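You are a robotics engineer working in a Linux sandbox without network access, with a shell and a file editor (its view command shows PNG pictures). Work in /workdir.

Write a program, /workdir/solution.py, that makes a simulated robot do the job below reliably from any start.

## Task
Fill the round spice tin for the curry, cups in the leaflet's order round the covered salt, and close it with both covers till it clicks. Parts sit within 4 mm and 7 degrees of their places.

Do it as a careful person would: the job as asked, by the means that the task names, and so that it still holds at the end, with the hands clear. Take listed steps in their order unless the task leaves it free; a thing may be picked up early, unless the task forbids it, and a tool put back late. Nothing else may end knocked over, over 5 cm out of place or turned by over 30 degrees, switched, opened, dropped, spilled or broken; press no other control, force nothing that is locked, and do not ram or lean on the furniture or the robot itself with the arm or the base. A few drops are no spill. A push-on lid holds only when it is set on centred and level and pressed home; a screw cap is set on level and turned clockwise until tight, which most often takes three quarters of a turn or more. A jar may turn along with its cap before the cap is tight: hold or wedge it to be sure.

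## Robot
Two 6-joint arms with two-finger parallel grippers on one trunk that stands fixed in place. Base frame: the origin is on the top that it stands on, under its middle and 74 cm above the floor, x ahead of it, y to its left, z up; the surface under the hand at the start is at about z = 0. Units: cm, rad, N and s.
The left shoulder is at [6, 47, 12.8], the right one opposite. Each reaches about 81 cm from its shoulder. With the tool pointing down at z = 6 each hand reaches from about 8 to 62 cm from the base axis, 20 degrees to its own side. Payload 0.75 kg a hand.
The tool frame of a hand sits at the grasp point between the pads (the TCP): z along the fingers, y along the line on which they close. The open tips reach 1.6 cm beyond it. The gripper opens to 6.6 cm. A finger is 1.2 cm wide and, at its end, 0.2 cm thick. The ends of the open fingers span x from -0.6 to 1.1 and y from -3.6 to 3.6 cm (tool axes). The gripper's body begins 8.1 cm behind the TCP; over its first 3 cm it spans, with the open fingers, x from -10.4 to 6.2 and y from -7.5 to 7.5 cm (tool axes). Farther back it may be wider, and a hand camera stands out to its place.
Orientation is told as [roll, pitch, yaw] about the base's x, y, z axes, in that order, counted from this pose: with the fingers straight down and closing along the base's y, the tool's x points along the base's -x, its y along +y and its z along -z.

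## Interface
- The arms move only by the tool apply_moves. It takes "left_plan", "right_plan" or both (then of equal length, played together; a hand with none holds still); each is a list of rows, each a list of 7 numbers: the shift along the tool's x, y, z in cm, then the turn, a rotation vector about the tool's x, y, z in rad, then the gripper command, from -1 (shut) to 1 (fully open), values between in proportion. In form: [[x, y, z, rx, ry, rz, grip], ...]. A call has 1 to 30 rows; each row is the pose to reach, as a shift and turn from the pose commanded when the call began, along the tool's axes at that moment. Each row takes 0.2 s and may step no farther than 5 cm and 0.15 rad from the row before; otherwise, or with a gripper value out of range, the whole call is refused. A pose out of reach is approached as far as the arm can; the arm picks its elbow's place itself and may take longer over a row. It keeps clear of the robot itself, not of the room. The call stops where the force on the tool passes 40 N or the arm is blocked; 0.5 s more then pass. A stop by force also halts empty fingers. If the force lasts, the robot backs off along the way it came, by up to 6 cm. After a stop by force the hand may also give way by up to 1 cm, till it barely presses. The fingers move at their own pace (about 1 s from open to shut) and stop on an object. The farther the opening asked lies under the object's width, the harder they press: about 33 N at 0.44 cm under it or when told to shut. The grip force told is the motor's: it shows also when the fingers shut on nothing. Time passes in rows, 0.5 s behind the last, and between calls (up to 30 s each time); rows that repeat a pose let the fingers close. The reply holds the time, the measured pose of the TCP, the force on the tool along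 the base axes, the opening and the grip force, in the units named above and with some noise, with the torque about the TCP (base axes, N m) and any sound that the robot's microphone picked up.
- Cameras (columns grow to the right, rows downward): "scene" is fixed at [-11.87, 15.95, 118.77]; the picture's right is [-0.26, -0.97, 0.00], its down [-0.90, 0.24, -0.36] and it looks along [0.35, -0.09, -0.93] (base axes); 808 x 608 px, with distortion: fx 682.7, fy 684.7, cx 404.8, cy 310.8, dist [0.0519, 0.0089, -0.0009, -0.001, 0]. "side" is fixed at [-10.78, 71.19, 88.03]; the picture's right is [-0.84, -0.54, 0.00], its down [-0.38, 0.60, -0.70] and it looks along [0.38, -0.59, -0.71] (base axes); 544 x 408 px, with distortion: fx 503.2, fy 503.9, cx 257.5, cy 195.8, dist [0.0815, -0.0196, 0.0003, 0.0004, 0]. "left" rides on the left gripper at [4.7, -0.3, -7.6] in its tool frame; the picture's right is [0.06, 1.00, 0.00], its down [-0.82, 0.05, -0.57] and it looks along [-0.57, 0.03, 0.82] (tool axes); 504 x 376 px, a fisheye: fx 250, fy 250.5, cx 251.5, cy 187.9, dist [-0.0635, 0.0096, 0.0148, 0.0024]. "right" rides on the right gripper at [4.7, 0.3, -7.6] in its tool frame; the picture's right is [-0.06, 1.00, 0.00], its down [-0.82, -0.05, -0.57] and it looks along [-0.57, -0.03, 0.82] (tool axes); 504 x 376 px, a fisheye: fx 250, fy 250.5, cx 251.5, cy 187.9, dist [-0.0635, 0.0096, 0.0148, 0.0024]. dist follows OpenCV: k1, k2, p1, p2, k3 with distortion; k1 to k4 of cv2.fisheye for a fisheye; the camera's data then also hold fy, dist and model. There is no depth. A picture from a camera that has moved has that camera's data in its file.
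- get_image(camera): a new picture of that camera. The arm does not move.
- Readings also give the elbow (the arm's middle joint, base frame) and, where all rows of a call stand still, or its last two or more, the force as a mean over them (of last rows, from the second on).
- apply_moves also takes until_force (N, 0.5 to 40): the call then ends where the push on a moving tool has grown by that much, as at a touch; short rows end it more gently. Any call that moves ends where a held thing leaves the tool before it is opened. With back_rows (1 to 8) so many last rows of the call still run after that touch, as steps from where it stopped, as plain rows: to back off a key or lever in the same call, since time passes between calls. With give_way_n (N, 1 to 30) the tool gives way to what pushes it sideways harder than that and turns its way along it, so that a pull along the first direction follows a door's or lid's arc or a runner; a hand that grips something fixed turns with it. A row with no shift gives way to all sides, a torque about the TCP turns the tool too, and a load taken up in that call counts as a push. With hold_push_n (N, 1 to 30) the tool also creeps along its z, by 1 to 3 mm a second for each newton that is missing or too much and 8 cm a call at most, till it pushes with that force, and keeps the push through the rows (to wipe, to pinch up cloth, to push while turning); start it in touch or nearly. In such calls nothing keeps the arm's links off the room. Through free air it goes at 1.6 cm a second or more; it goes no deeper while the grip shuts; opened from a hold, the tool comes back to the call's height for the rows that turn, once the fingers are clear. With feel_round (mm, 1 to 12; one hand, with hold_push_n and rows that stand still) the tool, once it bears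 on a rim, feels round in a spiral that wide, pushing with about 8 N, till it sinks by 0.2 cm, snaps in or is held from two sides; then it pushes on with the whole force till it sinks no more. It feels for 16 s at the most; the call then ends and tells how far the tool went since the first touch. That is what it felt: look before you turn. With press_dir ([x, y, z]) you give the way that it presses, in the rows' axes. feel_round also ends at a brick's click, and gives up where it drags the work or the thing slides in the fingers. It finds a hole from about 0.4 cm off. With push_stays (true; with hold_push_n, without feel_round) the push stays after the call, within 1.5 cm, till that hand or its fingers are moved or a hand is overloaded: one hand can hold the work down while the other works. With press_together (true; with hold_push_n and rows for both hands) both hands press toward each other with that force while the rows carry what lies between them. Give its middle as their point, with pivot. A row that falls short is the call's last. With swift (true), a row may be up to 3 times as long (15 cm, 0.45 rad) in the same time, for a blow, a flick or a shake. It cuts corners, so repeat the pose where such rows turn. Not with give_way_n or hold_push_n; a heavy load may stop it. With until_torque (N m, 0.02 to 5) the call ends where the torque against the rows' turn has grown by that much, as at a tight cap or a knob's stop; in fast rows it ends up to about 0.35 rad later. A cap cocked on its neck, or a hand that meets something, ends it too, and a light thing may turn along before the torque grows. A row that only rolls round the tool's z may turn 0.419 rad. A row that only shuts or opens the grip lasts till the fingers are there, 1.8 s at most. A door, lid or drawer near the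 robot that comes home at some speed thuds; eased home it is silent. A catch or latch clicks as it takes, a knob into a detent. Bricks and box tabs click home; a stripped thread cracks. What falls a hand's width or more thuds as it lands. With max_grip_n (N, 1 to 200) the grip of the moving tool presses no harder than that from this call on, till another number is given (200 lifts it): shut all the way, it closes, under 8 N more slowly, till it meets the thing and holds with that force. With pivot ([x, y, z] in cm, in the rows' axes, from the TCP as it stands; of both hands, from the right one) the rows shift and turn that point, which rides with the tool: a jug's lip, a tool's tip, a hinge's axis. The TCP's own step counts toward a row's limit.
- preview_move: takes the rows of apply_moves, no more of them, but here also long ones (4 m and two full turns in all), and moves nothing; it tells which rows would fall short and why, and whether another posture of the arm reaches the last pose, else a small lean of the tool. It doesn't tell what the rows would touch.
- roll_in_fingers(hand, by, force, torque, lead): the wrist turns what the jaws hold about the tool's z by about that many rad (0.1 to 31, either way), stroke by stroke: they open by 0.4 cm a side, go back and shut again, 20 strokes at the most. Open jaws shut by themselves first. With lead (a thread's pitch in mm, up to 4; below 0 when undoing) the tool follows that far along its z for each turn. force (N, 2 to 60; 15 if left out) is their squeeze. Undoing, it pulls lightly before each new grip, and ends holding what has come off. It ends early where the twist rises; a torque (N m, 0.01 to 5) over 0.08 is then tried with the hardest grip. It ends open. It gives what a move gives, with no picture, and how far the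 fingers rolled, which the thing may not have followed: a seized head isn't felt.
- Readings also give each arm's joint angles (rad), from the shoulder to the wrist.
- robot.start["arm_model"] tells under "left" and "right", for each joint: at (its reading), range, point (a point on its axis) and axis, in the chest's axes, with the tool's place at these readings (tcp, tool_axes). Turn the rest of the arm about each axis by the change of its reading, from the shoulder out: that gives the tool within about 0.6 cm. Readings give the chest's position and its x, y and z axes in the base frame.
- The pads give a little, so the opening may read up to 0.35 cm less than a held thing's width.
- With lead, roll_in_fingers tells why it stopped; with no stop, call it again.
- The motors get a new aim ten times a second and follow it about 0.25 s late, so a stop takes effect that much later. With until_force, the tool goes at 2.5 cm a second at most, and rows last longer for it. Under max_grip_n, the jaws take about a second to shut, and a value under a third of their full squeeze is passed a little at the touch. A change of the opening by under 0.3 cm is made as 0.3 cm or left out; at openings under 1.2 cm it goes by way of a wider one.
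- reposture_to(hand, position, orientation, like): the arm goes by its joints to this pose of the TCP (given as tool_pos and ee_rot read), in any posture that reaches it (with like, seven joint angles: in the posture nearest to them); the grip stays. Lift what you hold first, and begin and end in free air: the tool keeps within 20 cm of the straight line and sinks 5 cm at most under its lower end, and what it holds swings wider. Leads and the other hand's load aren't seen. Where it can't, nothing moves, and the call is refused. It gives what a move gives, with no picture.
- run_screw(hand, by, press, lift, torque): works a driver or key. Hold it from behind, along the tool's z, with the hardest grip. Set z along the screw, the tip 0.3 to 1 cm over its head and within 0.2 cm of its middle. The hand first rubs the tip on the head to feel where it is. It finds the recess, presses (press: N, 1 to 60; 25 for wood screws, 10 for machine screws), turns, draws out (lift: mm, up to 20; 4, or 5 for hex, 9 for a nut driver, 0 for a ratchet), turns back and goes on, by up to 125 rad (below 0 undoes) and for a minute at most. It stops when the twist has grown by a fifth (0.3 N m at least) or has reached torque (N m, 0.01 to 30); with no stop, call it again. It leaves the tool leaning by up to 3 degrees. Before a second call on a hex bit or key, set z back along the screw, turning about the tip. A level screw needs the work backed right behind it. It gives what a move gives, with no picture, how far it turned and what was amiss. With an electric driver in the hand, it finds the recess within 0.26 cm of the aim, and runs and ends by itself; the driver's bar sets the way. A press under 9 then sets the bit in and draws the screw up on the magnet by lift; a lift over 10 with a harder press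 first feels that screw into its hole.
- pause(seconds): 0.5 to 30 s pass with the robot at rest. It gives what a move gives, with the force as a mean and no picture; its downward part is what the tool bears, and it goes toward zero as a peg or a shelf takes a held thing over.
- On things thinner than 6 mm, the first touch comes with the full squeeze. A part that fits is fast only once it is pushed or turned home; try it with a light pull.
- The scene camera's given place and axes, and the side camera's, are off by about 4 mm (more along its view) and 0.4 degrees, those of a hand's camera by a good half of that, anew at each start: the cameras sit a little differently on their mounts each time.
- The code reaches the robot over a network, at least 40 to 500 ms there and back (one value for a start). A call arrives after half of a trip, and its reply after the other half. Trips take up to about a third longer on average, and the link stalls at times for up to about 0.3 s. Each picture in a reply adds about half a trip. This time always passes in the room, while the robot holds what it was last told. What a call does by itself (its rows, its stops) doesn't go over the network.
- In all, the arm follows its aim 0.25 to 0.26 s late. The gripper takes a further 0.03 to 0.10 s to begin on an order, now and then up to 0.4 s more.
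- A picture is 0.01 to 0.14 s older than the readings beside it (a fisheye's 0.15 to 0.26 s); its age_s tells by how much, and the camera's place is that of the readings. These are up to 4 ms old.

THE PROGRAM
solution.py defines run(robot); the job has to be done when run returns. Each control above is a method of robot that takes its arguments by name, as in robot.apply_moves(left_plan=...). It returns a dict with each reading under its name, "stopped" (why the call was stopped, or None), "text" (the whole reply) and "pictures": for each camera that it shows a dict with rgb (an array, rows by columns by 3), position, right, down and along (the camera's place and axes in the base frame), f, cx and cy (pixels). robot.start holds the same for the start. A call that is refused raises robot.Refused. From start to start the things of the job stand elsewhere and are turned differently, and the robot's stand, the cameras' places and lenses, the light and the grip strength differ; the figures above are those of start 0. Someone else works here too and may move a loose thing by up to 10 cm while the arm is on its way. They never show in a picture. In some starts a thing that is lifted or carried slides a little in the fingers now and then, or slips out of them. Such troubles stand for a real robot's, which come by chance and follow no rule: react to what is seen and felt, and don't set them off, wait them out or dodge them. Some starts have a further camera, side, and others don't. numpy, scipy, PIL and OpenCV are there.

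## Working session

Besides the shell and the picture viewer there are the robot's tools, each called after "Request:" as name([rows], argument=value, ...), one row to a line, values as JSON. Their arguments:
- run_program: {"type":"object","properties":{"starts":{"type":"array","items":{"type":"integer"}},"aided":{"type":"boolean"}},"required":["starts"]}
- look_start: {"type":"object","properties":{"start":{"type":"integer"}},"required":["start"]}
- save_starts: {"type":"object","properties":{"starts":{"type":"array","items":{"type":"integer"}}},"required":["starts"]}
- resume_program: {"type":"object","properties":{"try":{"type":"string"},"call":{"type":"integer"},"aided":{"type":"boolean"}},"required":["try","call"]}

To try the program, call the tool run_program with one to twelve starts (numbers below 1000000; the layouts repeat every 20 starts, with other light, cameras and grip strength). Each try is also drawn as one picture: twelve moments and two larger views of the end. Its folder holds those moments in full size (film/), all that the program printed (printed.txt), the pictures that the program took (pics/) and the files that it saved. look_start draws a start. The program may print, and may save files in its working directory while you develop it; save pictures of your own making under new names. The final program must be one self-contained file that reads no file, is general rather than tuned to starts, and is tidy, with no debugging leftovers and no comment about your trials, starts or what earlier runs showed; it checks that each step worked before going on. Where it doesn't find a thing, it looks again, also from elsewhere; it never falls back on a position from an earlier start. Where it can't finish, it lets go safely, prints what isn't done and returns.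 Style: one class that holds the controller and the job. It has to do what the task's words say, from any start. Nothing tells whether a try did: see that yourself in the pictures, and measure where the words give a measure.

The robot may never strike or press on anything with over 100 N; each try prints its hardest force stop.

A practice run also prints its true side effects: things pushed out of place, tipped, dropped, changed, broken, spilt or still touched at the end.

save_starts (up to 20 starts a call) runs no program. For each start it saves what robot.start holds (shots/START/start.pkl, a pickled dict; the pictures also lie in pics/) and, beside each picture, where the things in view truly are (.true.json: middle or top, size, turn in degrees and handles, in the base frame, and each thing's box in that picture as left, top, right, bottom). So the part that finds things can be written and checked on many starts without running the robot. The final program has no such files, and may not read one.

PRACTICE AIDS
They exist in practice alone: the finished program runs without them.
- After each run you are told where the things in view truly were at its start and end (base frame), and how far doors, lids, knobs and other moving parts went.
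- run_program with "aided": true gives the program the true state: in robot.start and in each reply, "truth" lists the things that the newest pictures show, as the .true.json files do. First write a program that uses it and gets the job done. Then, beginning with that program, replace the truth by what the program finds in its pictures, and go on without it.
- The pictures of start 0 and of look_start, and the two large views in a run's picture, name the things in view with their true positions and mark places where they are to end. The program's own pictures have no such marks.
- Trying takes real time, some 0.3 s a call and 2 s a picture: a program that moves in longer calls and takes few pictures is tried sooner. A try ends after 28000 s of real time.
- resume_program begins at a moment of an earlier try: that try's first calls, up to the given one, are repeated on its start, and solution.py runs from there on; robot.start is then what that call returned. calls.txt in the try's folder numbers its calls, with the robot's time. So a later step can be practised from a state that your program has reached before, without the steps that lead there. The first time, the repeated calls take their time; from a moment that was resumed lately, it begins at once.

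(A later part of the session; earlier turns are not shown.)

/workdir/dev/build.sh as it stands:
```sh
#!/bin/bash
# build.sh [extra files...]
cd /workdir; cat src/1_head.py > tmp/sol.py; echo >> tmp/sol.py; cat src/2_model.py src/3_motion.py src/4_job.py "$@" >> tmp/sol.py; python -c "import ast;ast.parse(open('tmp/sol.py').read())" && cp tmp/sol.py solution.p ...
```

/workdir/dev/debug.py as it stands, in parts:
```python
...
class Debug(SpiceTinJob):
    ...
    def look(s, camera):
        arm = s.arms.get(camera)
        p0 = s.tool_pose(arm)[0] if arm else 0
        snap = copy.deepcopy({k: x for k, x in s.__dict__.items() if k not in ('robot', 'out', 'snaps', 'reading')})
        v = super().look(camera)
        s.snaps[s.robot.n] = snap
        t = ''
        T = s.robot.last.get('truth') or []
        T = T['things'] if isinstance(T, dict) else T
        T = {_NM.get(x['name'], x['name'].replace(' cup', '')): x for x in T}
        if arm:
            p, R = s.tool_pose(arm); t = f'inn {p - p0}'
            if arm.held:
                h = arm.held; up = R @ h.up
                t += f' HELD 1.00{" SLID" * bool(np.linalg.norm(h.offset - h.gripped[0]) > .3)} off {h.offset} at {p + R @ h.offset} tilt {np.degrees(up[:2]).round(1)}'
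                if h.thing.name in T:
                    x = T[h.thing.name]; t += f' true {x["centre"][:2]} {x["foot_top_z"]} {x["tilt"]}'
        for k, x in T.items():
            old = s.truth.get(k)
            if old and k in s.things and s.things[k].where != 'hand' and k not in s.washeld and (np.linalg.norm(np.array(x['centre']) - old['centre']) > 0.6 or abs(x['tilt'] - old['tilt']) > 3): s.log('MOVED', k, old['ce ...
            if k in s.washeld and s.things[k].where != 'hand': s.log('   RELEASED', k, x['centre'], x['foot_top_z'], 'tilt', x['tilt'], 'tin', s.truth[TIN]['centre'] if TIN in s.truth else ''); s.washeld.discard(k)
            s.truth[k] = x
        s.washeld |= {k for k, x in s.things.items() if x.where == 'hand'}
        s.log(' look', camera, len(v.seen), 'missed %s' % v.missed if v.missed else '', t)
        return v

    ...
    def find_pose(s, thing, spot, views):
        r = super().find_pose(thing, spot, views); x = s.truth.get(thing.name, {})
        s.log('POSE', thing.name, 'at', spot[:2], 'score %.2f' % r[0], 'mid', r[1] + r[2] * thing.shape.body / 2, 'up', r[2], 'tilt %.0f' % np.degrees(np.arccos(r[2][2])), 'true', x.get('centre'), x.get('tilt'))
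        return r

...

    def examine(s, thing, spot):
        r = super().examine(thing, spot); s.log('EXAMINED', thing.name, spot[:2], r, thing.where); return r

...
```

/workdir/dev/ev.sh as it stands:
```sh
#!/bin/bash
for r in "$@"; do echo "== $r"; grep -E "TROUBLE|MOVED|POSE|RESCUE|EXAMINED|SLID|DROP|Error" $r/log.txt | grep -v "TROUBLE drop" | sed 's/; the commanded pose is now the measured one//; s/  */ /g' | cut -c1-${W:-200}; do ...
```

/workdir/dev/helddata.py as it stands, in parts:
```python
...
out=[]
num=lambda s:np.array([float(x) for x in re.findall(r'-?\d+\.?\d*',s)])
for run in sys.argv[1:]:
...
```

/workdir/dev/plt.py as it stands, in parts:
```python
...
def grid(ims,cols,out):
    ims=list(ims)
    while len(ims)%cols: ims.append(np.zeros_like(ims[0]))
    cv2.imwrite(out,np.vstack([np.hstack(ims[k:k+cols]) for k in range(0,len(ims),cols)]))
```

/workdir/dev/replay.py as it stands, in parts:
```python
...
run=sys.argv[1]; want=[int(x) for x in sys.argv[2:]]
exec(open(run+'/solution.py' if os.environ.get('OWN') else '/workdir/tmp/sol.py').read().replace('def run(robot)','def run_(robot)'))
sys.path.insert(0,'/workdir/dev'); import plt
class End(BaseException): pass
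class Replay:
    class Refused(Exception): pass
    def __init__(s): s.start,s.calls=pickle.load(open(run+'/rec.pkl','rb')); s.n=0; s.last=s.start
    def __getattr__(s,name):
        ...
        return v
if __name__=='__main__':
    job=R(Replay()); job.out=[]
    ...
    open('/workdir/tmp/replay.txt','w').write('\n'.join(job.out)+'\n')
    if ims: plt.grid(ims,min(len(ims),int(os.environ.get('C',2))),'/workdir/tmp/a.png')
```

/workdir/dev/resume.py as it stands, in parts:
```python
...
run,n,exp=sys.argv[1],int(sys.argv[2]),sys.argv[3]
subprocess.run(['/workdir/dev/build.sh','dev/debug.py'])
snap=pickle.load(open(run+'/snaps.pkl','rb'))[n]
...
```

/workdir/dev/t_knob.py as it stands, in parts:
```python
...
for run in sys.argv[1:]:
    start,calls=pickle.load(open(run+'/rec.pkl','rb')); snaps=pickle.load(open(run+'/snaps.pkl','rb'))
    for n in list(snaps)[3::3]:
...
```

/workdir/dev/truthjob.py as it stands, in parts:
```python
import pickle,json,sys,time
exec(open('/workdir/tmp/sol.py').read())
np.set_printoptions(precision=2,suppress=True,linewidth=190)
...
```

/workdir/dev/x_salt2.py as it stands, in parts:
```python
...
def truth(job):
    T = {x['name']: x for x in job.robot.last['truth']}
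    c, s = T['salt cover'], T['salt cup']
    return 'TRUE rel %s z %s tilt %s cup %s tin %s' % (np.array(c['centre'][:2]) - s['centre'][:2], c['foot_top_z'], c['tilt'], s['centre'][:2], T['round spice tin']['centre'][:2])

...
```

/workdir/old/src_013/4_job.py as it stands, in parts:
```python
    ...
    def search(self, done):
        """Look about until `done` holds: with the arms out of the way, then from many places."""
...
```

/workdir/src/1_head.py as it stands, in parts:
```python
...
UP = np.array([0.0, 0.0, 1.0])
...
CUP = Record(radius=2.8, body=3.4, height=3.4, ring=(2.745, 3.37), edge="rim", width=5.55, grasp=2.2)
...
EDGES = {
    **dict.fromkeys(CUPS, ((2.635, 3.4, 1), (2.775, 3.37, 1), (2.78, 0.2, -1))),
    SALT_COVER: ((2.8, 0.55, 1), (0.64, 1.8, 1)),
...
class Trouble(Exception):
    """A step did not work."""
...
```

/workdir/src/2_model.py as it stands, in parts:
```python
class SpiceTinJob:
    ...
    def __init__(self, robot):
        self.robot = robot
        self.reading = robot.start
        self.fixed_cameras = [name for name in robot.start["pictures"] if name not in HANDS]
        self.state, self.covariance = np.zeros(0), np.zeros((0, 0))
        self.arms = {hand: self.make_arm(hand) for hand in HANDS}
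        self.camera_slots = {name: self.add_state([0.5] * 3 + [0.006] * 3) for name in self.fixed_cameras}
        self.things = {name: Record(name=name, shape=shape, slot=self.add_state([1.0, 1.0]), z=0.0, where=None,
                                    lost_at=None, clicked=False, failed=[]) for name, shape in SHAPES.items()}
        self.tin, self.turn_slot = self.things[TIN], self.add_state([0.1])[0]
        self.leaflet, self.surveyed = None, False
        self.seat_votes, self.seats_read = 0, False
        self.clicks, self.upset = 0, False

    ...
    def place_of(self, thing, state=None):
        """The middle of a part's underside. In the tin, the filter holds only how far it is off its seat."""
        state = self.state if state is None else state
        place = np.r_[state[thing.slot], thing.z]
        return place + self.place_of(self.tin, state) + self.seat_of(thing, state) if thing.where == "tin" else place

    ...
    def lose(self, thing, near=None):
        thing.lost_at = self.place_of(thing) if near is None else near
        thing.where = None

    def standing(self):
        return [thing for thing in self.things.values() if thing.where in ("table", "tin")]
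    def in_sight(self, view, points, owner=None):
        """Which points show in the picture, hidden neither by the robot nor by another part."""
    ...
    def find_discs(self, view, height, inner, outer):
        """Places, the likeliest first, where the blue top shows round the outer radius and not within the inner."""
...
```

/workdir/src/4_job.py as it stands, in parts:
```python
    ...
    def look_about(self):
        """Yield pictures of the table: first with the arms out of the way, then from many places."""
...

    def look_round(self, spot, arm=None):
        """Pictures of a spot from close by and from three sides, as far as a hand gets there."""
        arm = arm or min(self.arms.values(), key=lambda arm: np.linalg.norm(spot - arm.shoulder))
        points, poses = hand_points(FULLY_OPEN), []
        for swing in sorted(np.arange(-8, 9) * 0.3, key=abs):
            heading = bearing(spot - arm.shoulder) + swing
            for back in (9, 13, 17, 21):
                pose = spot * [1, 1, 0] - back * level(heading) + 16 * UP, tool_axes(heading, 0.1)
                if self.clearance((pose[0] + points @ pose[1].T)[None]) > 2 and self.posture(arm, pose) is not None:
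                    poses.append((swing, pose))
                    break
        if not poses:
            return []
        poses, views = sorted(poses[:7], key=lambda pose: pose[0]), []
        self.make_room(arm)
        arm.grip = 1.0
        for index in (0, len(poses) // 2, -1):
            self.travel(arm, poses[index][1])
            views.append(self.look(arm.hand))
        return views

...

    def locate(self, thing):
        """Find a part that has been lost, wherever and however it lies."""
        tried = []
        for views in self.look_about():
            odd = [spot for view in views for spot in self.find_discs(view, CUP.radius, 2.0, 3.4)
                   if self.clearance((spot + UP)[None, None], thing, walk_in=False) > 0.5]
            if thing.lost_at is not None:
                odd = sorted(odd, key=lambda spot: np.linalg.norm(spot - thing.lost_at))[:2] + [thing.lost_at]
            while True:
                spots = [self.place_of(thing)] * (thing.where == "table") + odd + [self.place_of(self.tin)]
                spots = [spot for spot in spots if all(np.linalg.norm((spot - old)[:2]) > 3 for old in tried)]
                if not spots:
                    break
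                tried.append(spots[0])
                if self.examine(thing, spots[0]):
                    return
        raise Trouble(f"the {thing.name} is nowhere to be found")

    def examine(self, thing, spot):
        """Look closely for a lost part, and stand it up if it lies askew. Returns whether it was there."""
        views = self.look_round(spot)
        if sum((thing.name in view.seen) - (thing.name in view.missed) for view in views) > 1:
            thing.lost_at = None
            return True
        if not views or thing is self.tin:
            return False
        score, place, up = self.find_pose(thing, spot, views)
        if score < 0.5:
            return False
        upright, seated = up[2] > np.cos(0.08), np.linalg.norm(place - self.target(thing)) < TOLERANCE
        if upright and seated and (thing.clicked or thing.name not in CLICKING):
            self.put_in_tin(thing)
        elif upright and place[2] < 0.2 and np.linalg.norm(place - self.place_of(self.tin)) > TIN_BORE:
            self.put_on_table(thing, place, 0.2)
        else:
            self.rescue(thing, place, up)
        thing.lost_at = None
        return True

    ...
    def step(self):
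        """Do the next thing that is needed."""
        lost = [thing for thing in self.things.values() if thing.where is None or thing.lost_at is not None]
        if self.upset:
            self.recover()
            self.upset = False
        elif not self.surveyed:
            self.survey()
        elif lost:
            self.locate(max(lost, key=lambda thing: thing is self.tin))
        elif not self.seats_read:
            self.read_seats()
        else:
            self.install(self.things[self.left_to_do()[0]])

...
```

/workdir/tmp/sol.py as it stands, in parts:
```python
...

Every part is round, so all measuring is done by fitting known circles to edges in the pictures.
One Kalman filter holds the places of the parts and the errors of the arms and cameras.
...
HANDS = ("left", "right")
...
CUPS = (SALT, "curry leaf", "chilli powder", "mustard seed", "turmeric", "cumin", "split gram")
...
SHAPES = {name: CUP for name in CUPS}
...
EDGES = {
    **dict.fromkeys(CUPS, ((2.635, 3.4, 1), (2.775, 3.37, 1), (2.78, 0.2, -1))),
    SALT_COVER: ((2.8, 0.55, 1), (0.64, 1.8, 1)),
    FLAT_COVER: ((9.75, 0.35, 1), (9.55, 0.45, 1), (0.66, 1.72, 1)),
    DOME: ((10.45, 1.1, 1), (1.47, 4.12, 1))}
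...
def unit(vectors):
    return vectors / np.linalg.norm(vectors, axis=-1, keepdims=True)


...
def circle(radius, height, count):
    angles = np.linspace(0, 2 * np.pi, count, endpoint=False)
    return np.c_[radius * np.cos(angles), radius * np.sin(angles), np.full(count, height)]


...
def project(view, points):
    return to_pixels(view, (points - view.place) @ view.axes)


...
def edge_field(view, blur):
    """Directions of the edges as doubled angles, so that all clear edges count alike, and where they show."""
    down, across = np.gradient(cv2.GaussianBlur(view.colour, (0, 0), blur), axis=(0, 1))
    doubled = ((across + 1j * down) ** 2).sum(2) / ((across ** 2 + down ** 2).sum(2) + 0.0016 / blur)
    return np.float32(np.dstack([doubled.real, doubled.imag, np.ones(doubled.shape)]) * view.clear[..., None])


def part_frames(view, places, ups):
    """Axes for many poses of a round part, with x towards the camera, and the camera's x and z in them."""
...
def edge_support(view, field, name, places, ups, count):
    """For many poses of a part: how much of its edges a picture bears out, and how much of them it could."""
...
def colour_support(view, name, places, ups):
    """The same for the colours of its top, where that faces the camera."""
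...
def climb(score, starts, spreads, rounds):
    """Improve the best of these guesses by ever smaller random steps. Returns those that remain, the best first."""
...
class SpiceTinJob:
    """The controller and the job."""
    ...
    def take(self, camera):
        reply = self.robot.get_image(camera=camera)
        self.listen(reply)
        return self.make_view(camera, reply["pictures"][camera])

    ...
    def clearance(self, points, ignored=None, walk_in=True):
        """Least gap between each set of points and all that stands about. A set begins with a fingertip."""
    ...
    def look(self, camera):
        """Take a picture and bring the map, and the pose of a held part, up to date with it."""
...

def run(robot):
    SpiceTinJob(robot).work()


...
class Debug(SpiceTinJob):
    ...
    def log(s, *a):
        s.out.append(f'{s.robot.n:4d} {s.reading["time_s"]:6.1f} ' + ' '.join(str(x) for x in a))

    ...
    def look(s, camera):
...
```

```bash
cd /workdir; cp tmp/sol.py tmp/sol016.py; cat > dev/posedata.py <<'EOF'
"""posedata.py RUN...: collect the inputs of every find_pose call from recorded runs (uses snaps + rec)"""
import sys,pickle,re,copy,os
exec(open('/workdir/tmp/sol.py').read().replace('def run(robot)','def run_(robot)'))
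def load(run):
    start,calls=pickle.load(open(run+'/rec.pkl','rb')); snaps=pickle.load(open(run+'/snaps.pkl','rb'))
    return start,calls,snaps
class Fake:
    def __init__(s,start,calls): s.start,s.calls=start,calls; s.n=0; s.Refused=Exception
    def get_image(s,camera):
        r=dict(s.calls[s.n][2]); s.n+=1
        r['pictures']={c:{**p,'rgb':cv2.imdecode(p['rgb'],-1)} for c,p in r['pictures'].items()}; s.last=r; return r
def view_at(data,n):
    start,calls,snaps=data
    job=SpiceTinJob.__new__(SpiceTinJob); job.__dict__.update(copy.deepcopy(snaps[n]))
    for t in job.things.values(): t.shape=SHAPES[t.name]
    job.robot=Fake(start,calls); job.robot.n=n-1
    job.reading=next(c[2] for c in calls[:n][::-1] if c[0]!='get_image')
    v=job.look(calls[n-1][1]['camera']); v.rgb=job.robot.last['pictures'][v.camera]['rgb']
    return job,v
num=lambda s:np.array([float(x) for x in re.findall(r'-?\d+\.?\d*',s)])
def cases(run):
    data=load(run); L=open(run+'/log.txt').read().split('\n')
    for l in L:
        m=re.search(r'POSE (.*?) at (\[.*?\]) score (\S+) .* true (\[.*?\]) (\S+)',l)
        if not m: continue
        n=int(l[:4]); ns=[k for k in sorted(data[2]) if k<=n and data[1][k-1][1]['camera'] in HANDS][-3:]
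        vs=[view_at(data,k) for k in ns]; job=vs[-1][0]; job.robot=None
        yield Record(run=run[-10:],n=n,name=m[1],spot=np.r_[num(m[2]),0],old=float(m[3]),true=num(m[4]),tilt=float(m[5]),job=job.__dict__,views=[v for _,v in vs])
if __name__=='__main__':
    for run in sys.argv[1:]:
        pickle.dump(list(cases(run)),open('/workdir/tmp/pose_%s.pkl'%os.path.basename(run),'wb'))
EOF
export OMP_NUM_THREADS=1; (python dev/posedata.py runs/016_start0 runs/016_start2 & python dev/posedata.py runs/016_start5 runs/016_start8; wait); ls -la tmp/pose_*; cat > dev/poseshow.py <<'EOF'
import sys,pickle
exec(open('/workdir/tmp/sol.py').read().replace('def run(robot)','def run_(robot)'))
sys.path.insert(0,'/workdir/dev'); import plt
ims=[]
for a in sys.argv[1:]:
    r,n=a.split(':'); c=[c for c in pickle.load(open(f'/workdir/tmp/pose_{r}.pkl','rb')) if c.n==int(n)][0]
    for v in c.views:
        im=(255*(v.rgb[...,::-1]/255)**.75).astype(np.uint8).copy(); p=project(v,c.true[None])[0]
        cv2.circle(im,(int(p[0]),int(p[1])),2,(255,0,255),-1); ims.append(im)
plt.grid(ims,3,'/workdir/tmp/a.png')
EOF
python dev/poseshow.py 016_start0:160 016_start5:213 016_start5:265
```

```text
-rw-r--r-- 1 agent agent 164324963 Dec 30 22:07 tmp/pose_016_start0.pkl
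-rw-r--r-- 1 agent agent         5 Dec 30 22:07 tmp/pose_016_start2.pkl
-rw-r--r-- 1 agent agent 182580736 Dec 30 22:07 tmp/pose_016_start5.pkl
-rw-r--r-- 1 agent agent 182583848 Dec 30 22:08 tmp/pose_016_start8.pkl
```

View /workdir/tmp/a.png

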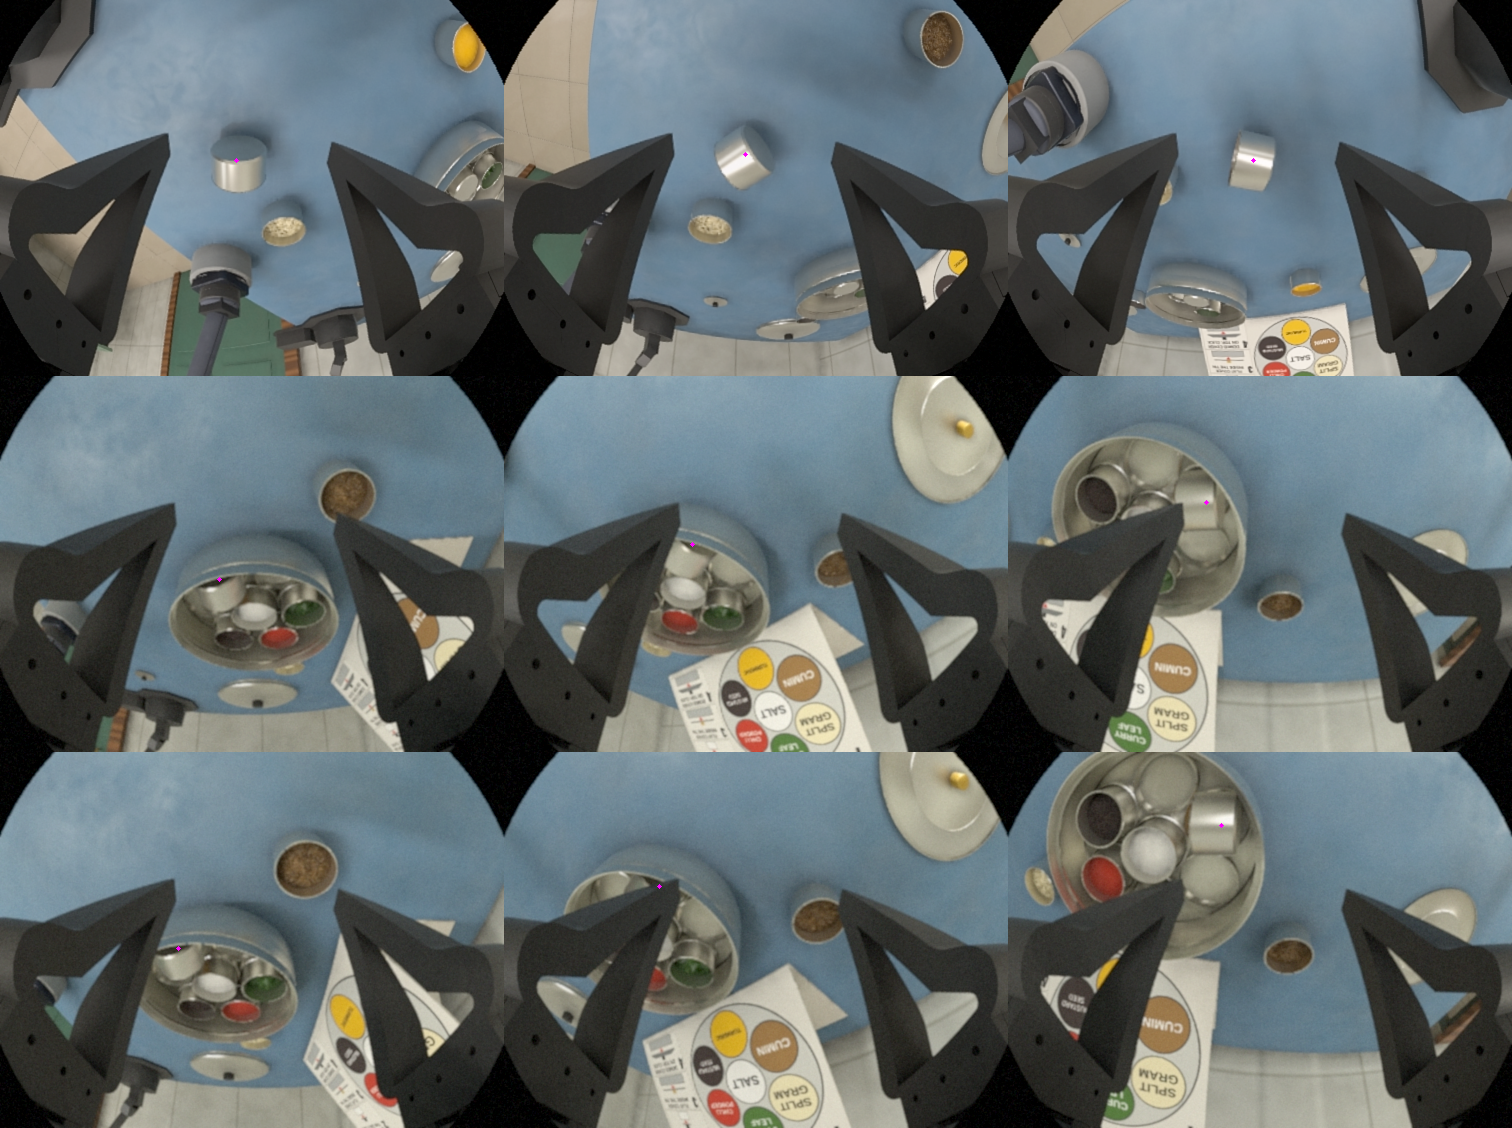

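```bash
cd /workdir; cat > dev/t_pose0.py <<'EOF'
import sys,pickle,glob,time
exec(open('/workdir/tmp/sol.py').read().replace('def run(robot)','def run_(robot)'))
np.set_printoptions(precision=2,suppress=True,linewidth=200)
for f in sorted(glob.glob('/workdir/tmp/pose_*.pkl')):
  for c in pickle.load(open(f,'rb')):
    if np.linalg.norm((c.true-c.spot)[:2])>12 or c.name not in CUPS: continue
    shape=SHAPES[c.name]; rnd=np.random.default_rng(0)
    az=rnd.uniform(0,6.3,2000); t=np.radians(c.tilt)
    g=np.c_[c.true+rnd.normal(size=(2000,3))*.15,np.sin(t)*np.cos(az),np.sin(t)*np.sin(az),np.full(2000,np.cos(t))]
    def mk(blur,n):
        F=[edge_field(v,blur) for v in c.views]
        def parts(g):
            ups=unit(g[:,3:]); pl=g[:,:3]-ups*1.7
            a,s=sum(edge_support(v,f,c.name,pl,ups,n) for v,f in zip(c.views,F)); al,fa=sum(colour_support(v,c.name,pl,ups) for v in c.views)
            return a/(s+.5),.5*al/(fa+1)
        return parts
    p=mk(.7,32); b=climb(lambda g:sum(p(g)),g,np.r_[[.15]*3,[.05]*3],6)[:1]
    print(c.run,c.n,c.name[:6],'old',c.old,'tilt',c.tilt,'d',b[0,:3]-c.true,unit(b[0,3:]),'fine',np.ravel(p(b)),'blur3',np.ravel(mk(3,16)(b)))
EOF
python dev/t_pose0.py
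```

```text
016_start0 88 curry  old 1.04 tilt 0.0 d [-0.11 -0.22 -0.23] [0.07 0.04 1.  ] fine [0.76 0.28] blur3 [0.69 0.28]
016_start0 160 chilli old 0.35 tilt 90.0 d [ 0.15 -0.21 -0.13] [-0.53 -0.84 -0.05] fine [ 0.49 -0.01] blur3 [ 0.38 -0.01]
016_start5 72 curry  old 1.06 tilt 0.0 d [-0.23 -0.5  -0.27] [ 0.07 -0.05  1.  ] fine [0.78 0.29] blur3 [0.72 0.29]
016_start5 213 turmer old 0.5 tilt 90.0 d [-0.23 -0.68 -0.07] [ 0.1  -0.98  0.14] fine [0.38 0.  ] blur3 [0.31 0.  ]
016_start5 219 turmer old 0.48 tilt 90.0 d [-0.42 -0.56  0.19] [ 0.16 -0.98  0.08] fine [0.41 0.  ] blur3 [0.4 0. ]
016_start5 225 turmer old 0.52 tilt 90.0 d [-0.23 -0.43 -0.23] [ 0.17 -0.98 -0.01] fine [0.43 0.  ] blur3 [0.39 0.  ]
016_start5 265 turmer old 0.5 tilt 90.0 d [-0.22 -0.27  0.21] [ 0.15 -0.99 -0.01] fine [0.36 0.  ] blur3 [0.32 0.  ]
016_start5 284 turmer old 0.52 tilt 63.0 d [-0.69 -0.47  0.15] [ 0.5  -0.71  0.5 ] fine [0.35 0.  ] blur3 [0.27 0.  ]
016_start8 69 curry  old 0.83 tilt 90.0 d [ 0.13 -0.09  0.1 ] [-0.67  0.74 -0.01] fine [0.71 0.12] blur3 [0.62 0.12]
016_start8 134 chilli old 1.08 tilt 0.0 d [ 0.17 -0.06 -0.13] [-0.04  0.05  1.  ] fine [0.75 0.34] blur3 [0.72 0.34]
016_start8 216 mustar old 0.91 tilt 90.0 d [ 0.21 -0.15 -0.06] [ 0.31 -0.95 -0.  ] fine [0.74 0.17] blur3 [0.74 0.17]
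016_start8 408 split  old 0.91 tilt 0.0 d [ 0.26 -0.19  0.11] [-0.06 -0.03  1.  ] fine [0.59 0.33] blur3 [0.51 0.33]
```

```bash
cd /workdir; cat > dev/posezoom.py <<'EOF'
import sys,pickle
exec(open('/workdir/tmp/sol.py').read().replace('def run(robot)','def run_(robot)'))
sys.path.insert(0,'/workdir/dev'); import plt
def zoom(c,mid,up,S=5,H=45,field=True):
    ims=[]; shape=SHAPES[c.name]
    for v in c.views:
        p=project(v,mid[None])[0]; x0,y0=int(p[0])-H,int(p[1])-H
        M=np.float32([[S,0,-x0*S+(S-1)/2],[0,S,-y0*S+(S-1)/2]])
        im=cv2.warpAffine((255*(v.rgb[...,::-1]/255)**.75).astype(np.uint8),M,(2*H*S,2*H*S),flags=cv2.INTER_CUBIC)
        pl=mid-up*shape.body/2; fr=part_frames(v,pl[None],up[None])[0][0]
        for r,h,f in EDGES[c.name]:
            for q in project(v,pl+circle(r,h,32)@fr): cv2.circle(im,tuple(int(x) for x in M@np.r_[q,1]),1,(255,0,255) if f>0 else (0,255,0),-1)
        ims.append(im)
    return ims
if __name__=='__main__':
    ims=[]
    for r,n,d,up in (('016_start0',160,[.15,-.21,-.13],[-.53,-.84,-.05]),('016_start5',265,[-.22,-.27,.21],[.15,-.99,0]),('016_start8',216,[.21,-.15,-.06],[.31,-.95,0])):
        c=[c for c in pickle.load(open(f'/workdir/tmp/pose_{r}.pkl','rb')) if c.n==n][0]
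        ims+=zoom(c,c.true+d,unit(np.array(up)))
    plt.grid(ims,3,'/workdir/tmp/a.png')
EOF
python dev/posezoom.py
```

```text
(no output)
```

View /workdir/tmp/a.png

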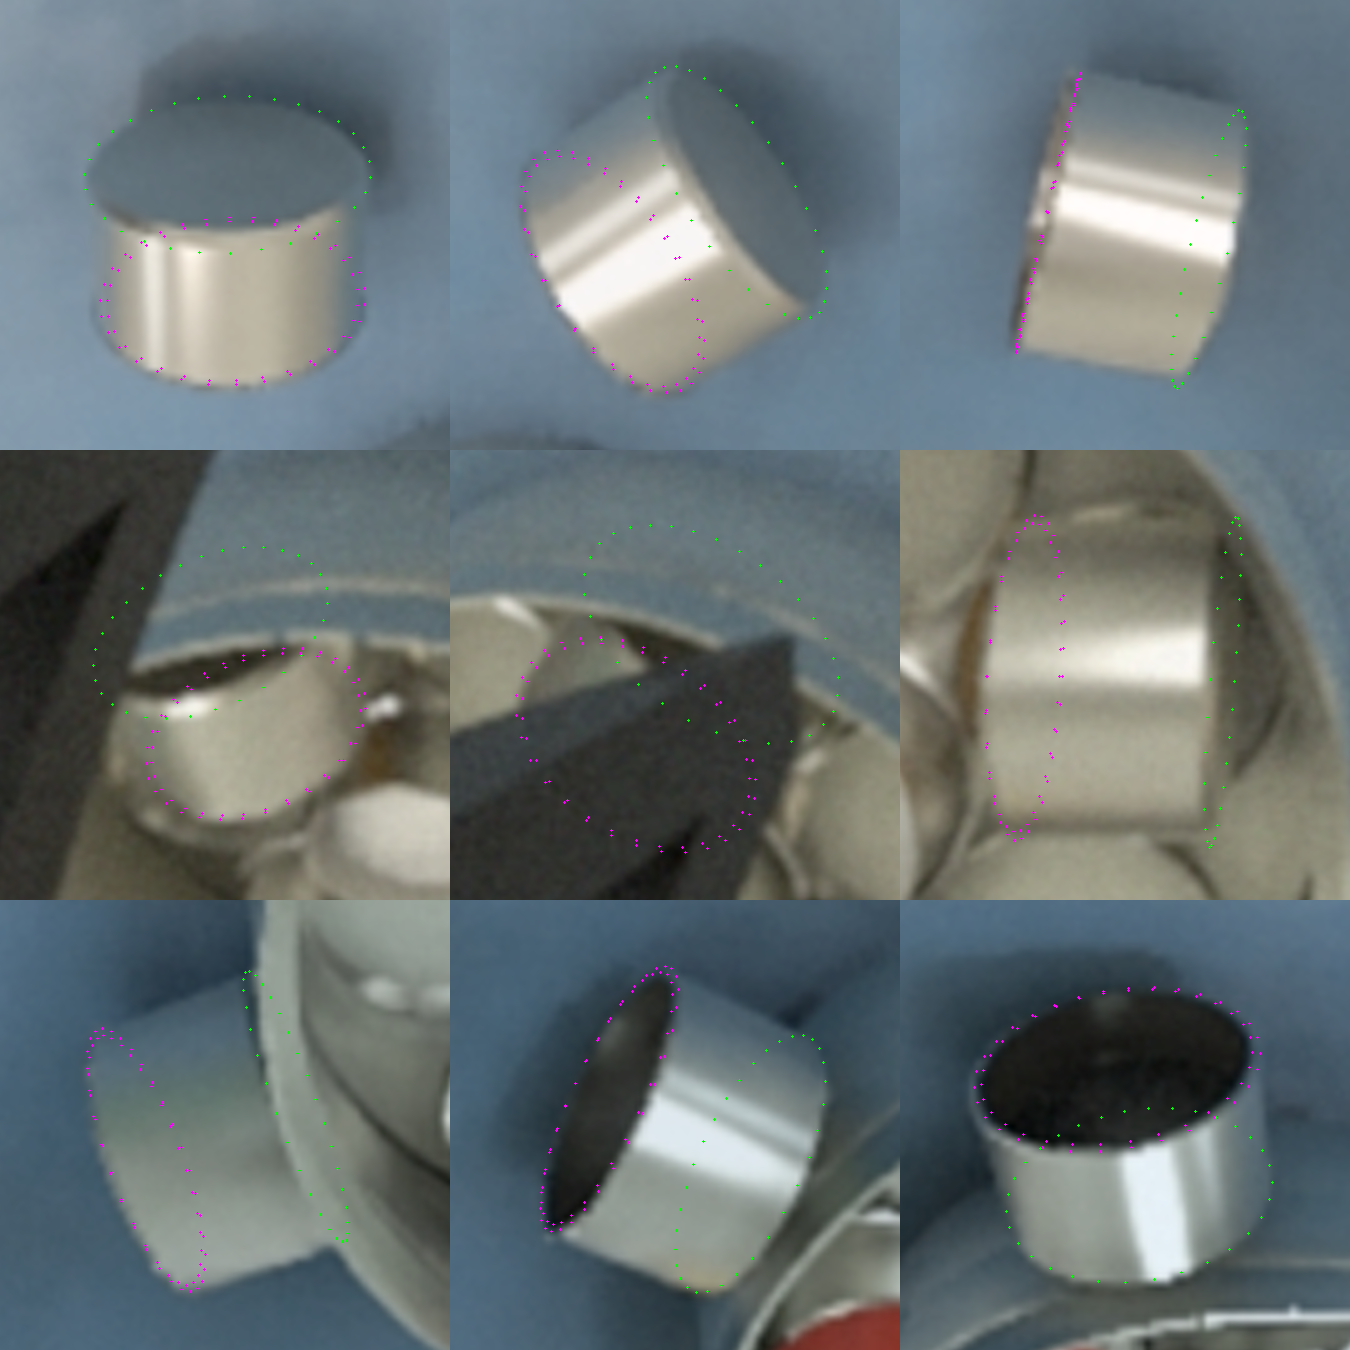

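```bash
cd /workdir; cp -r src old/src_016; python - <<'EOF'
import re
def sub(f,a,b):
    s=open(f).read(); assert s.count(a)==1,(f,a,s.count(a)); open(f,'w').write(s.replace(a,b))
sub('src/1_head.py','(2.78, 0.2, -1))),','(2.67, 0.03, -1))),')
sub('src/4_job.py','''    def look_round(self, spot, arm=None):''','''    def look_round(self, spot, arm=None, nearest=9):''')
sub('src/4_job.py','for back in (9, 13, 17, 21):','for back in range(nearest, 22, 4):')
s=open('src/4_job.py').read()
a=s.index('    def locate(self, thing):'); b=s.index('        upright, seated = up[2]')
s=s[:a]+'''    def locate(self, thing):
        """Find a part that has been lost, wherever and however it lies."""
        def nearest_first(spots):
            return sorted(spots, key=lambda spot: np.linalg.norm((spot - thing.lost_at)[:2]))

        tried = []
        for views in self.look_about():
            odd = [spot for view in views for spot in self.find_discs(view, CUP.radius, 2.0, 3.4)
                   if self.clearance((spot + 0.35 * UP)[None, None], thing, walk_in=False) > 0.5
                   and self.in_sight(view, spot[None] + CUP.radius * UP, thing)]
            wide = [self.place_of(other) for other in self.standing() if other.shape.radius > 5]
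            while True:
                spots = [self.place_of(thing)] * (thing.where == "table")
                spots += nearest_first(odd)[:2] + nearest_first(wide + [thing.lost_at])
                spots = [spot for spot in spots if all(np.linalg.norm((spot - old)[:2]) > 3 for old in tried)]
                if not spots:
                    break
                tried.append(spots[0])
                if self.examine(thing, spots[0], views):
                    return
        raise Trouble(f"the {thing.name} is nowhere to be found")

    def examine(self, thing, spot, overview):
        """Look closely for a lost part, and stand it up if it lies askew. Returns whether it was there."""
        views = self.look_round(spot)
        if sum((thing.name in view.seen) - (thing.name in view.missed) for view in views) > 1:
            thing.lost_at = None
            return True
        if not views or thing is self.tin:
            return False
        views += overview
        score, place, up = self.find_pose(thing, spot, views)
        if score > 0.25:
            score, place, up = self.find_pose(thing, place, views + self.look_round(place, nearest=5))
        if score < 0.45:
            return False
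'''+s[b:]
open('src/4_job.py','w').write(s)
sub('src/2_model.py','lost_at=None, clicked=False','lost_at=np.array([35.0, 0, 0]), lost=False, clicked=False')
sub('src/2_model.py','''        thing.where = None

    def standing''','''        thing.where, thing.lost = None, True

    def standing''')
s=open('src/4_job.py').read()
s=s.replace('thing.lost_at = None','thing.lost = False').replace('thing.where is None or thing.lost_at is not None','thing.where is None or thing.lost')
open('src/4_job.py','w').write(s)
sub('dev/debug.py','''def examine(s, thing, spot):
        r = super().examine(thing, spot);''','''def examine(s, thing, spot, *a):
        r = super().examine(thing, spot, *a);''')
sub('dev/debug.py',"'true', x.get('centre'), x.get('tilt'))","'true', x.get('centre'), x.get('tilt'), 'views', [v.n for v in views])")
sub('dev/debug.py',"        s.snaps[s.robot.n] = snap\n","        s.snaps[s.robot.n] = snap; v.n = s.robot.n\n")
EOF
cat > dev/seeded.py <<'EOF'


class Seeded(Chaos):
    P, PHASES = 1.0, ('travel', 'over', 'over')

    def find_pose(s, thing, spot, views):
        x = s.truth[thing.name]; true = np.array(x['centre']); shape = thing.shape
        if shape is not CUP: return super().find_pose(thing, spot, views)
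        r = (0, true, UP)
        if np.linalg.norm((true - spot)[:2]) < 12:
            rnd = np.random.default_rng(0); az = rnd.uniform(0, 6.3, 2000); t = np.radians(x['tilt'])
            g = np.c_[true + rnd.normal(size=(2000, 3)) * .15, np.sin(t) * np.cos(az), np.sin(t) * np.sin(az), np.full(2000, np.cos(t))]
            F = [edge_field(v, .7) for v in views]
            def score(g):
                ups = unit(g[:, 3:]); pl = g[:, :3] - ups * 1.7
                a, n = sum(edge_support(v, f, thing.name, pl, ups, 32) for v, f in zip(views, F)); al, fa = sum(colour_support(v, thing.name, pl, ups) for v in views)
                return a / (n + .5) + .5 * al / (fa + 1)
            b = climb(score, g, np.r_[[.15] * 3, [.05] * 3], 6)[:1]; up = unit(b[0, 3:]); r = (score(b)[0], b[0, :3] - 1.7 * up, up)
        s.log('POSE', thing.name, 'at', spot[:2], 'score %.2f' % r[0], 'mid', r[1] + r[2] * 1.7, 'up', r[2], 'tilt %.0f' % np.degrees(np.arccos(r[2][2])), 'true', x.get('centre'), x.get('tilt'), 'views', [v.n for v in views])
        return (1 if r[0] else 0, *r[1:])

Chaos = Seeded
EOF
dev/build.sh dev/debug.py dev/chaos.py dev/seeded.py
```

```text
(no output)
```

Request:
run_program(starts=[1,3,4,6,7,10], aided=true)

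```text
start 1: the program ran to its end; ended at 226 s after 114 calls; force stops 0; side effects: sp leaf is still touched; picture: runs/017_start1/film.png
truly, at the start (base frame, cm): round spice tin middle [46.6, 11.7, 3.3], turned -110.0 degrees; salt cup middle [23.8, 18.0, 1.7], turned 158.0 degrees; turmeric cup middle [17.4, 27.2, 1.7], turned 102.0 degrees; mustard seed cup middle [20.7, -14.1, 1.7], turned -122.0 degrees; chilli powder cup middle [34.9, 36.7, 1.7], turned -65.0 degrees; curry leaf cup middle [8.0, 32.3, 1.7], turned -76.0 degrees; split gram cup middle [51.5, -8.4, 1.7], turned 86.0 degrees; cumin cup middle [33.5, 54.1, 1.7], turned 157.0 degrees; flat inner cover middle [52.0, 42.5, 0.9], turned -99.0 degrees; salt cover middle [26.4, 5.3, 1.0], turned -140.0 degrees; domed cover middle [44.5, -26.8, 2.1], turned -102.0 degrees
truly, at the end (base frame, cm): round spice tin middle [46.7, 11.7, 3.3], turned -110.0 degrees; salt cup middle [46.7, 11.7, 2.1], turned 157.0 degrees; turmeric cup middle [17.4, 27.2, 1.7], turned 102.0 degrees; mustard seed cup middle [20.7, -14.1, 1.7], turned -122.0 degrees; chilli powder cup middle [34.9, 36.7, 1.7], turned -65.0 degrees; curry leaf cup middle [28.1, 51.9, 19.8], turned -179.0 degrees; split gram cup middle [51.5, -8.4, 1.7], turned 86.0 degrees; cumin cup middle [33.5, 54.1, 1.7], turned 157.0 degrees; flat inner cover middle [52.0, 42.5, 0.9], turned -99.0 degrees; salt cover middle [26.4, 5.3, 1.0], turned -140.0 degrees; domed cover middle [44.5, -26.8, 2.1], turned -102.0 degrees
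Not done. Not in place: curry leaf, chilli powder, mustard seed, turmeric, cumin, split gram, salt cover, flat cover, domed cover.
calls 114 time 220.6 cpu 16

start 3: the program ran to its end; ended at 1246 s after 749 calls; force stops 0; side effects: none; picture: runs/017_start3/film.png
truly, at the start (base frame, cm): round spice tin middle [43.0, 6.1, 3.3], turned 7.0 degrees; salt cup middle [24.8, -14.5, 1.7], turned -96.0 degrees; turmeric cup middle [21.0, 0.5, 1.7], turned -8.0 degrees; mustard seed cup middle [36.4, -15.5, 1.7], turned 143.0 degrees; chilli powder cup middle [3.2, 13.8, 1.7], turned -79.0 degrees; curry leaf cup middle [24.8, 10.5, 1.7], turned 115.0 degrees; split gram cup middle [45.8, -22.2, 1.7], turned -126.0 degrees; cumin cup middle [14.8, 11.3, 1.7], turned 89.0 degrees; flat inner cover middle [42.4, 33.5, 0.9], turned 123.0 degrees; salt cover middle [15.6, -35.3, 1.0], turned 135.0 degrees; domed cover middle [48.6, -45.6, 2.1], turned -117.0 degrees; leaflet middle [68.3, -1.6, 13.3], turned -89.0 degrees
truly, at the end (base frame, cm): round spice tin middle [42.9, 6.3, 3.3], turned 6.0 degrees; flat inner cover middle [42.9, 6.4, 6.2], turned 149.0 degrees; domed cover middle [42.9, 6.3, 7.7], turned -89.0 degrees
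The tin is filled and has clicked shut.
calls 749 time 1245.8 cpu 78

start 4: the program ran to its end; ended at 467 s after 264 calls; force stops 0; side effects: sp chilli is still touched; picture: runs/017_start4/film.png
truly, at the start (base frame, cm): round spice tin middle [40.0, 0.0, 3.3], turned -90.0 degrees; salt cup middle [44.9, -17.2, 1.7], turned 98.0 degrees; turmeric cup middle [52.0, 16.2, 1.7], turned -92.0 degrees; mustard seed cup middle [56.2, 4.8, 1.7], turned -96.0 degrees; chilli powder cup middle [16.8, 2.4, 1.7], turned -171.0 degrees; curry leaf cup middle [28.1, 18.7, 1.7], turned 104.0 degrees; split gram cup middle [17.0, -7.3, 1.7], turned -36.0 degrees; cumin cup middle [24.7, 39.6, 1.7], turned 145.0 degrees; flat inner cover middle [60.2, 36.2, 0.9], turned 122.0 degrees; salt cover middle [32.3, -27.7, 1.0], turned 72.0 degrees; domed cover middle [55.0, -38.4, 2.1], turned -26.0 degrees; leaflet middle [72.4, 0.0, 13.3], turned -90.0 degrees
truly, at the end (base frame, cm): round spice tin middle [40.0, 0.1, 3.3], turned -90.0 degrees; salt cup middle [40.0, 0.1, 2.1], turned 67.0 degrees; turmeric cup middle [52.0, 16.2, 1.7], turned -92.0 degrees; mustard seed cup middle [56.2, 4.8, 1.7], turned -96.0 degrees; chilli powder cup middle [28.7, -52.0, 20.8], turned 116.0 degrees; curry leaf cup middle [46.4, 0.1, 2.1], turned -153.0 degrees; split gram cup middle [17.0, -7.3, 1.7], turned -36.0 degrees; cumin cup middle [24.7, 39.6, 1.7], turned 145.0 degrees; flat inner cover middle [60.2, 36.2, 0.9], turned 122.0 degrees; salt cover middle [32.3, -27.7, 1.0], turned 72.0 degrees; domed cover middle [55.0, -38.4, 2.1], turned -26.0 degrees
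Not done. Not in place: chilli powder, mustard seed, turmeric, cumin, split gram, salt cover, flat cover, domed cover.
calls 264 time 464.0 cpu 38

start 6: the program ran to its end; ended at 692 s after 395 calls; force stops 0; side effects: none; picture: runs/017_start6/film.png
truly, at the start (base frame, cm): round spice tin middle [35.0, -10.0, 3.3], turned -90.0 degrees; salt cup middle [16.8, -9.2, 1.7], turned 113.0 degrees; turmeric cup middle [30.4, 6.5, 1.7], turned -135.0 degrees; mustard seed cup middle [17.3, -20.9, 1.7], turned 106.0 degrees; chilli powder cup middle [13.3, 10.7, 1.7], turned -9.0 degrees; curry leaf cup middle [19.7, -0.4, 1.7], turned -166.0 degrees; split gram cup middle [39.6, -29.0, 1.7], turned 133.0 degrees; cumin cup middle [13.1, 21.4, 1.7], turned 26.0 degrees; flat inner cover middle [37.6, 32.3, 0.9], turned -41.0 degrees; salt cover middle [25.0, -42.0, 1.0], turned 105.0 degrees; domed cover middle [55.7, -51.3, 2.1], turned 118.0 degrees; leaflet middle [65.6, -11.2, 13.3], turned -90.0 degrees
truly, at the end (base frame, cm): round spice tin middle [35.0, -10.0, 3.3], turned -90.0 degrees; salt cup middle [34.9, -9.9, 2.1], turned 123.0 degrees; turmeric cup middle [32.1, -4.9, 3.2], turned -144.0 degrees; mustard seed cup middle [31.8, -15.4, 2.1], turned 78.0 degrees; chilli powder cup middle [38.1, -15.5, 2.1], turned -87.0 degrees; curry leaf cup middle [41.3, -10.1, 2.1], turned 53.0 degrees; split gram cup middle [39.6, -29.0, 1.7], turned 133.0 degrees; cumin cup middle [13.1, 21.4, 1.7], turned 26.0 degrees; flat inner cover middle [37.6, 32.3, 0.9], turned -41.0 degrees; salt cover middle [25.0, -42.0, 1.0], turned 105.0 degrees; domed cover middle [55.7, -51.3, 2.1], turned 118.0 degrees
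Not done. Not in place: turmeric, cumin, split gram, salt cover, flat cover, domed cover.
calls 395 time 692.1 cpu 54

start 7: the program ran to its end; ended at 451 s after 222 calls; force stops 0; side effects: none; picture: runs/017_start7/film.png
truly, at the start (base frame, cm): round spice tin middle [38.6, -0.9, 3.3], turned -82.0 degrees; salt cup middle [19.8, -21.0, 1.7], turned 45.0 degrees; turmeric cup middle [21.6, 8.2, 1.7], turned 153.0 degrees; mustard seed cup middle [16.4, -33.6, 1.7], turned 79.0 degrees; chilli powder cup middle [56.7, 3.3, 1.7], turned 72.0 degrees; curry leaf cup middle [19.3, 26.3, 1.7], turned -168.0 degrees; split gram cup middle [35.2, -19.6, 1.7], turned -78.0 degrees; cumin cup middle [25.2, 17.6, 1.7], turned 22.0 degrees; flat inner cover middle [40.0, 41.6, 0.9], turned 31.0 degrees; salt cover middle [18.1, -9.6, 1.0], turned -141.0 degrees; domed cover middle [52.0, -37.5, 2.1], turned 104.0 degrees; leaflet middle [72.9, 1.2, 13.3], turned -88.0 degrees
truly, at the end (base frame, cm): round spice tin middle [38.7, -1.0, 3.3], turned -82.0 degrees; salt cup middle [38.7, -1.0, 2.1], turned 67.0 degrees; turmeric cup middle [21.6, 8.2, 1.7], turned 153.0 degrees; mustard seed cup middle [16.4, -33.6, 1.7], turned 79.0 degrees; chilli powder cup middle [52.9, 0.1, 1.7], turned 53.0 degrees; curry leaf cup middle [44.9, -0.1, 2.1], turned 75.0 degrees; split gram cup middle [35.2, -19.6, 1.7], turned -78.0 degrees; cumin cup middle [25.2, 17.6, 1.7], turned 22.0 degrees; flat inner cover middle [40.0, 41.6, 0.9], turned 31.0 degrees; salt cover middle [18.1, -9.6, 1.0], turned -141.0 degrees; domed cover middle [52.0, -37.5, 2.1], turned 104.0 degrees
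Not done. Not in place: chilli powder, mustard seed, turmeric, cumin, split gram, salt cover, flat cover, domed cover.
calls 222 time 440.4 cpu 35

start 10: the program ran to its end; ended at 718 s after 361 calls; force stops 0; side effects: none; picture: runs/017_start10/film.png
truly, at the start (base frame, cm): round spice tin middle [38.9, 0.2, 3.3], turned -89.0 degrees; salt cup middle [32.1, -16.9, 1.7], turned -144.0 degrees; turmeric cup middle [40.7, 18.3, 1.7], turned -173.0 degrees; mustard seed cup middle [51.9, -16.5, 1.7], turned -97.0 degrees; chilli powder cup middle [9.9, 4.6, 1.7], turned 70.0 degrees; curry leaf cup middle [19.6, 9.3, 1.7], turned 125.0 degrees; split gram cup middle [16.6, -23.1, 1.7], turned 8.0 degrees; cumin cup middle [31.5, 22.3, 1.7], turned 179.0 degrees; flat inner cover middle [37.9, 38.8, 0.9], turned 172.0 degrees; salt cover middle [26.1, -40.3, 1.0], turned 61.0 degrees; domed cover middle [47.9, -40.8, 2.1], turned -59.0 degrees; leaflet middle [67.0, 6.3, 13.3], turned -88.0 degrees
truly, at the end (base frame, cm): round spice tin middle [38.9, 0.2, 3.3], turned -89.0 degrees; salt cup middle [39.0, 0.2, 2.1], turned -105.0 degrees; turmeric cup middle [40.7, 18.3, 1.7], turned -173.0 degrees; mustard seed cup middle [35.6, -5.2, 3.2], turned 74.0 degrees; chilli powder cup middle [42.2, -5.1, 2.1], turned 160.0 degrees; curry leaf cup middle [45.2, 0.4, 2.1], turned 80.0 degrees; split gram cup middle [16.6, -23.1, 1.7], turned 8.0 degrees; cumin cup middle [31.5, 22.3, 1.7], turned 179.0 degrees; flat inner cover middle [37.9, 38.8, 0.9], turned 172.0 degrees; salt cover middle [26.1, -40.3, 1.0], turned 61.0 degrees; domed cover middle [47.9, -40.8, 2.1], turned -59.0 degrees
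Not done. Not in place: mustard seed, turmeric, cumin, split gram, salt cover, flat cover, domed cover.
calls 361 time 717.3 cpu 51
```

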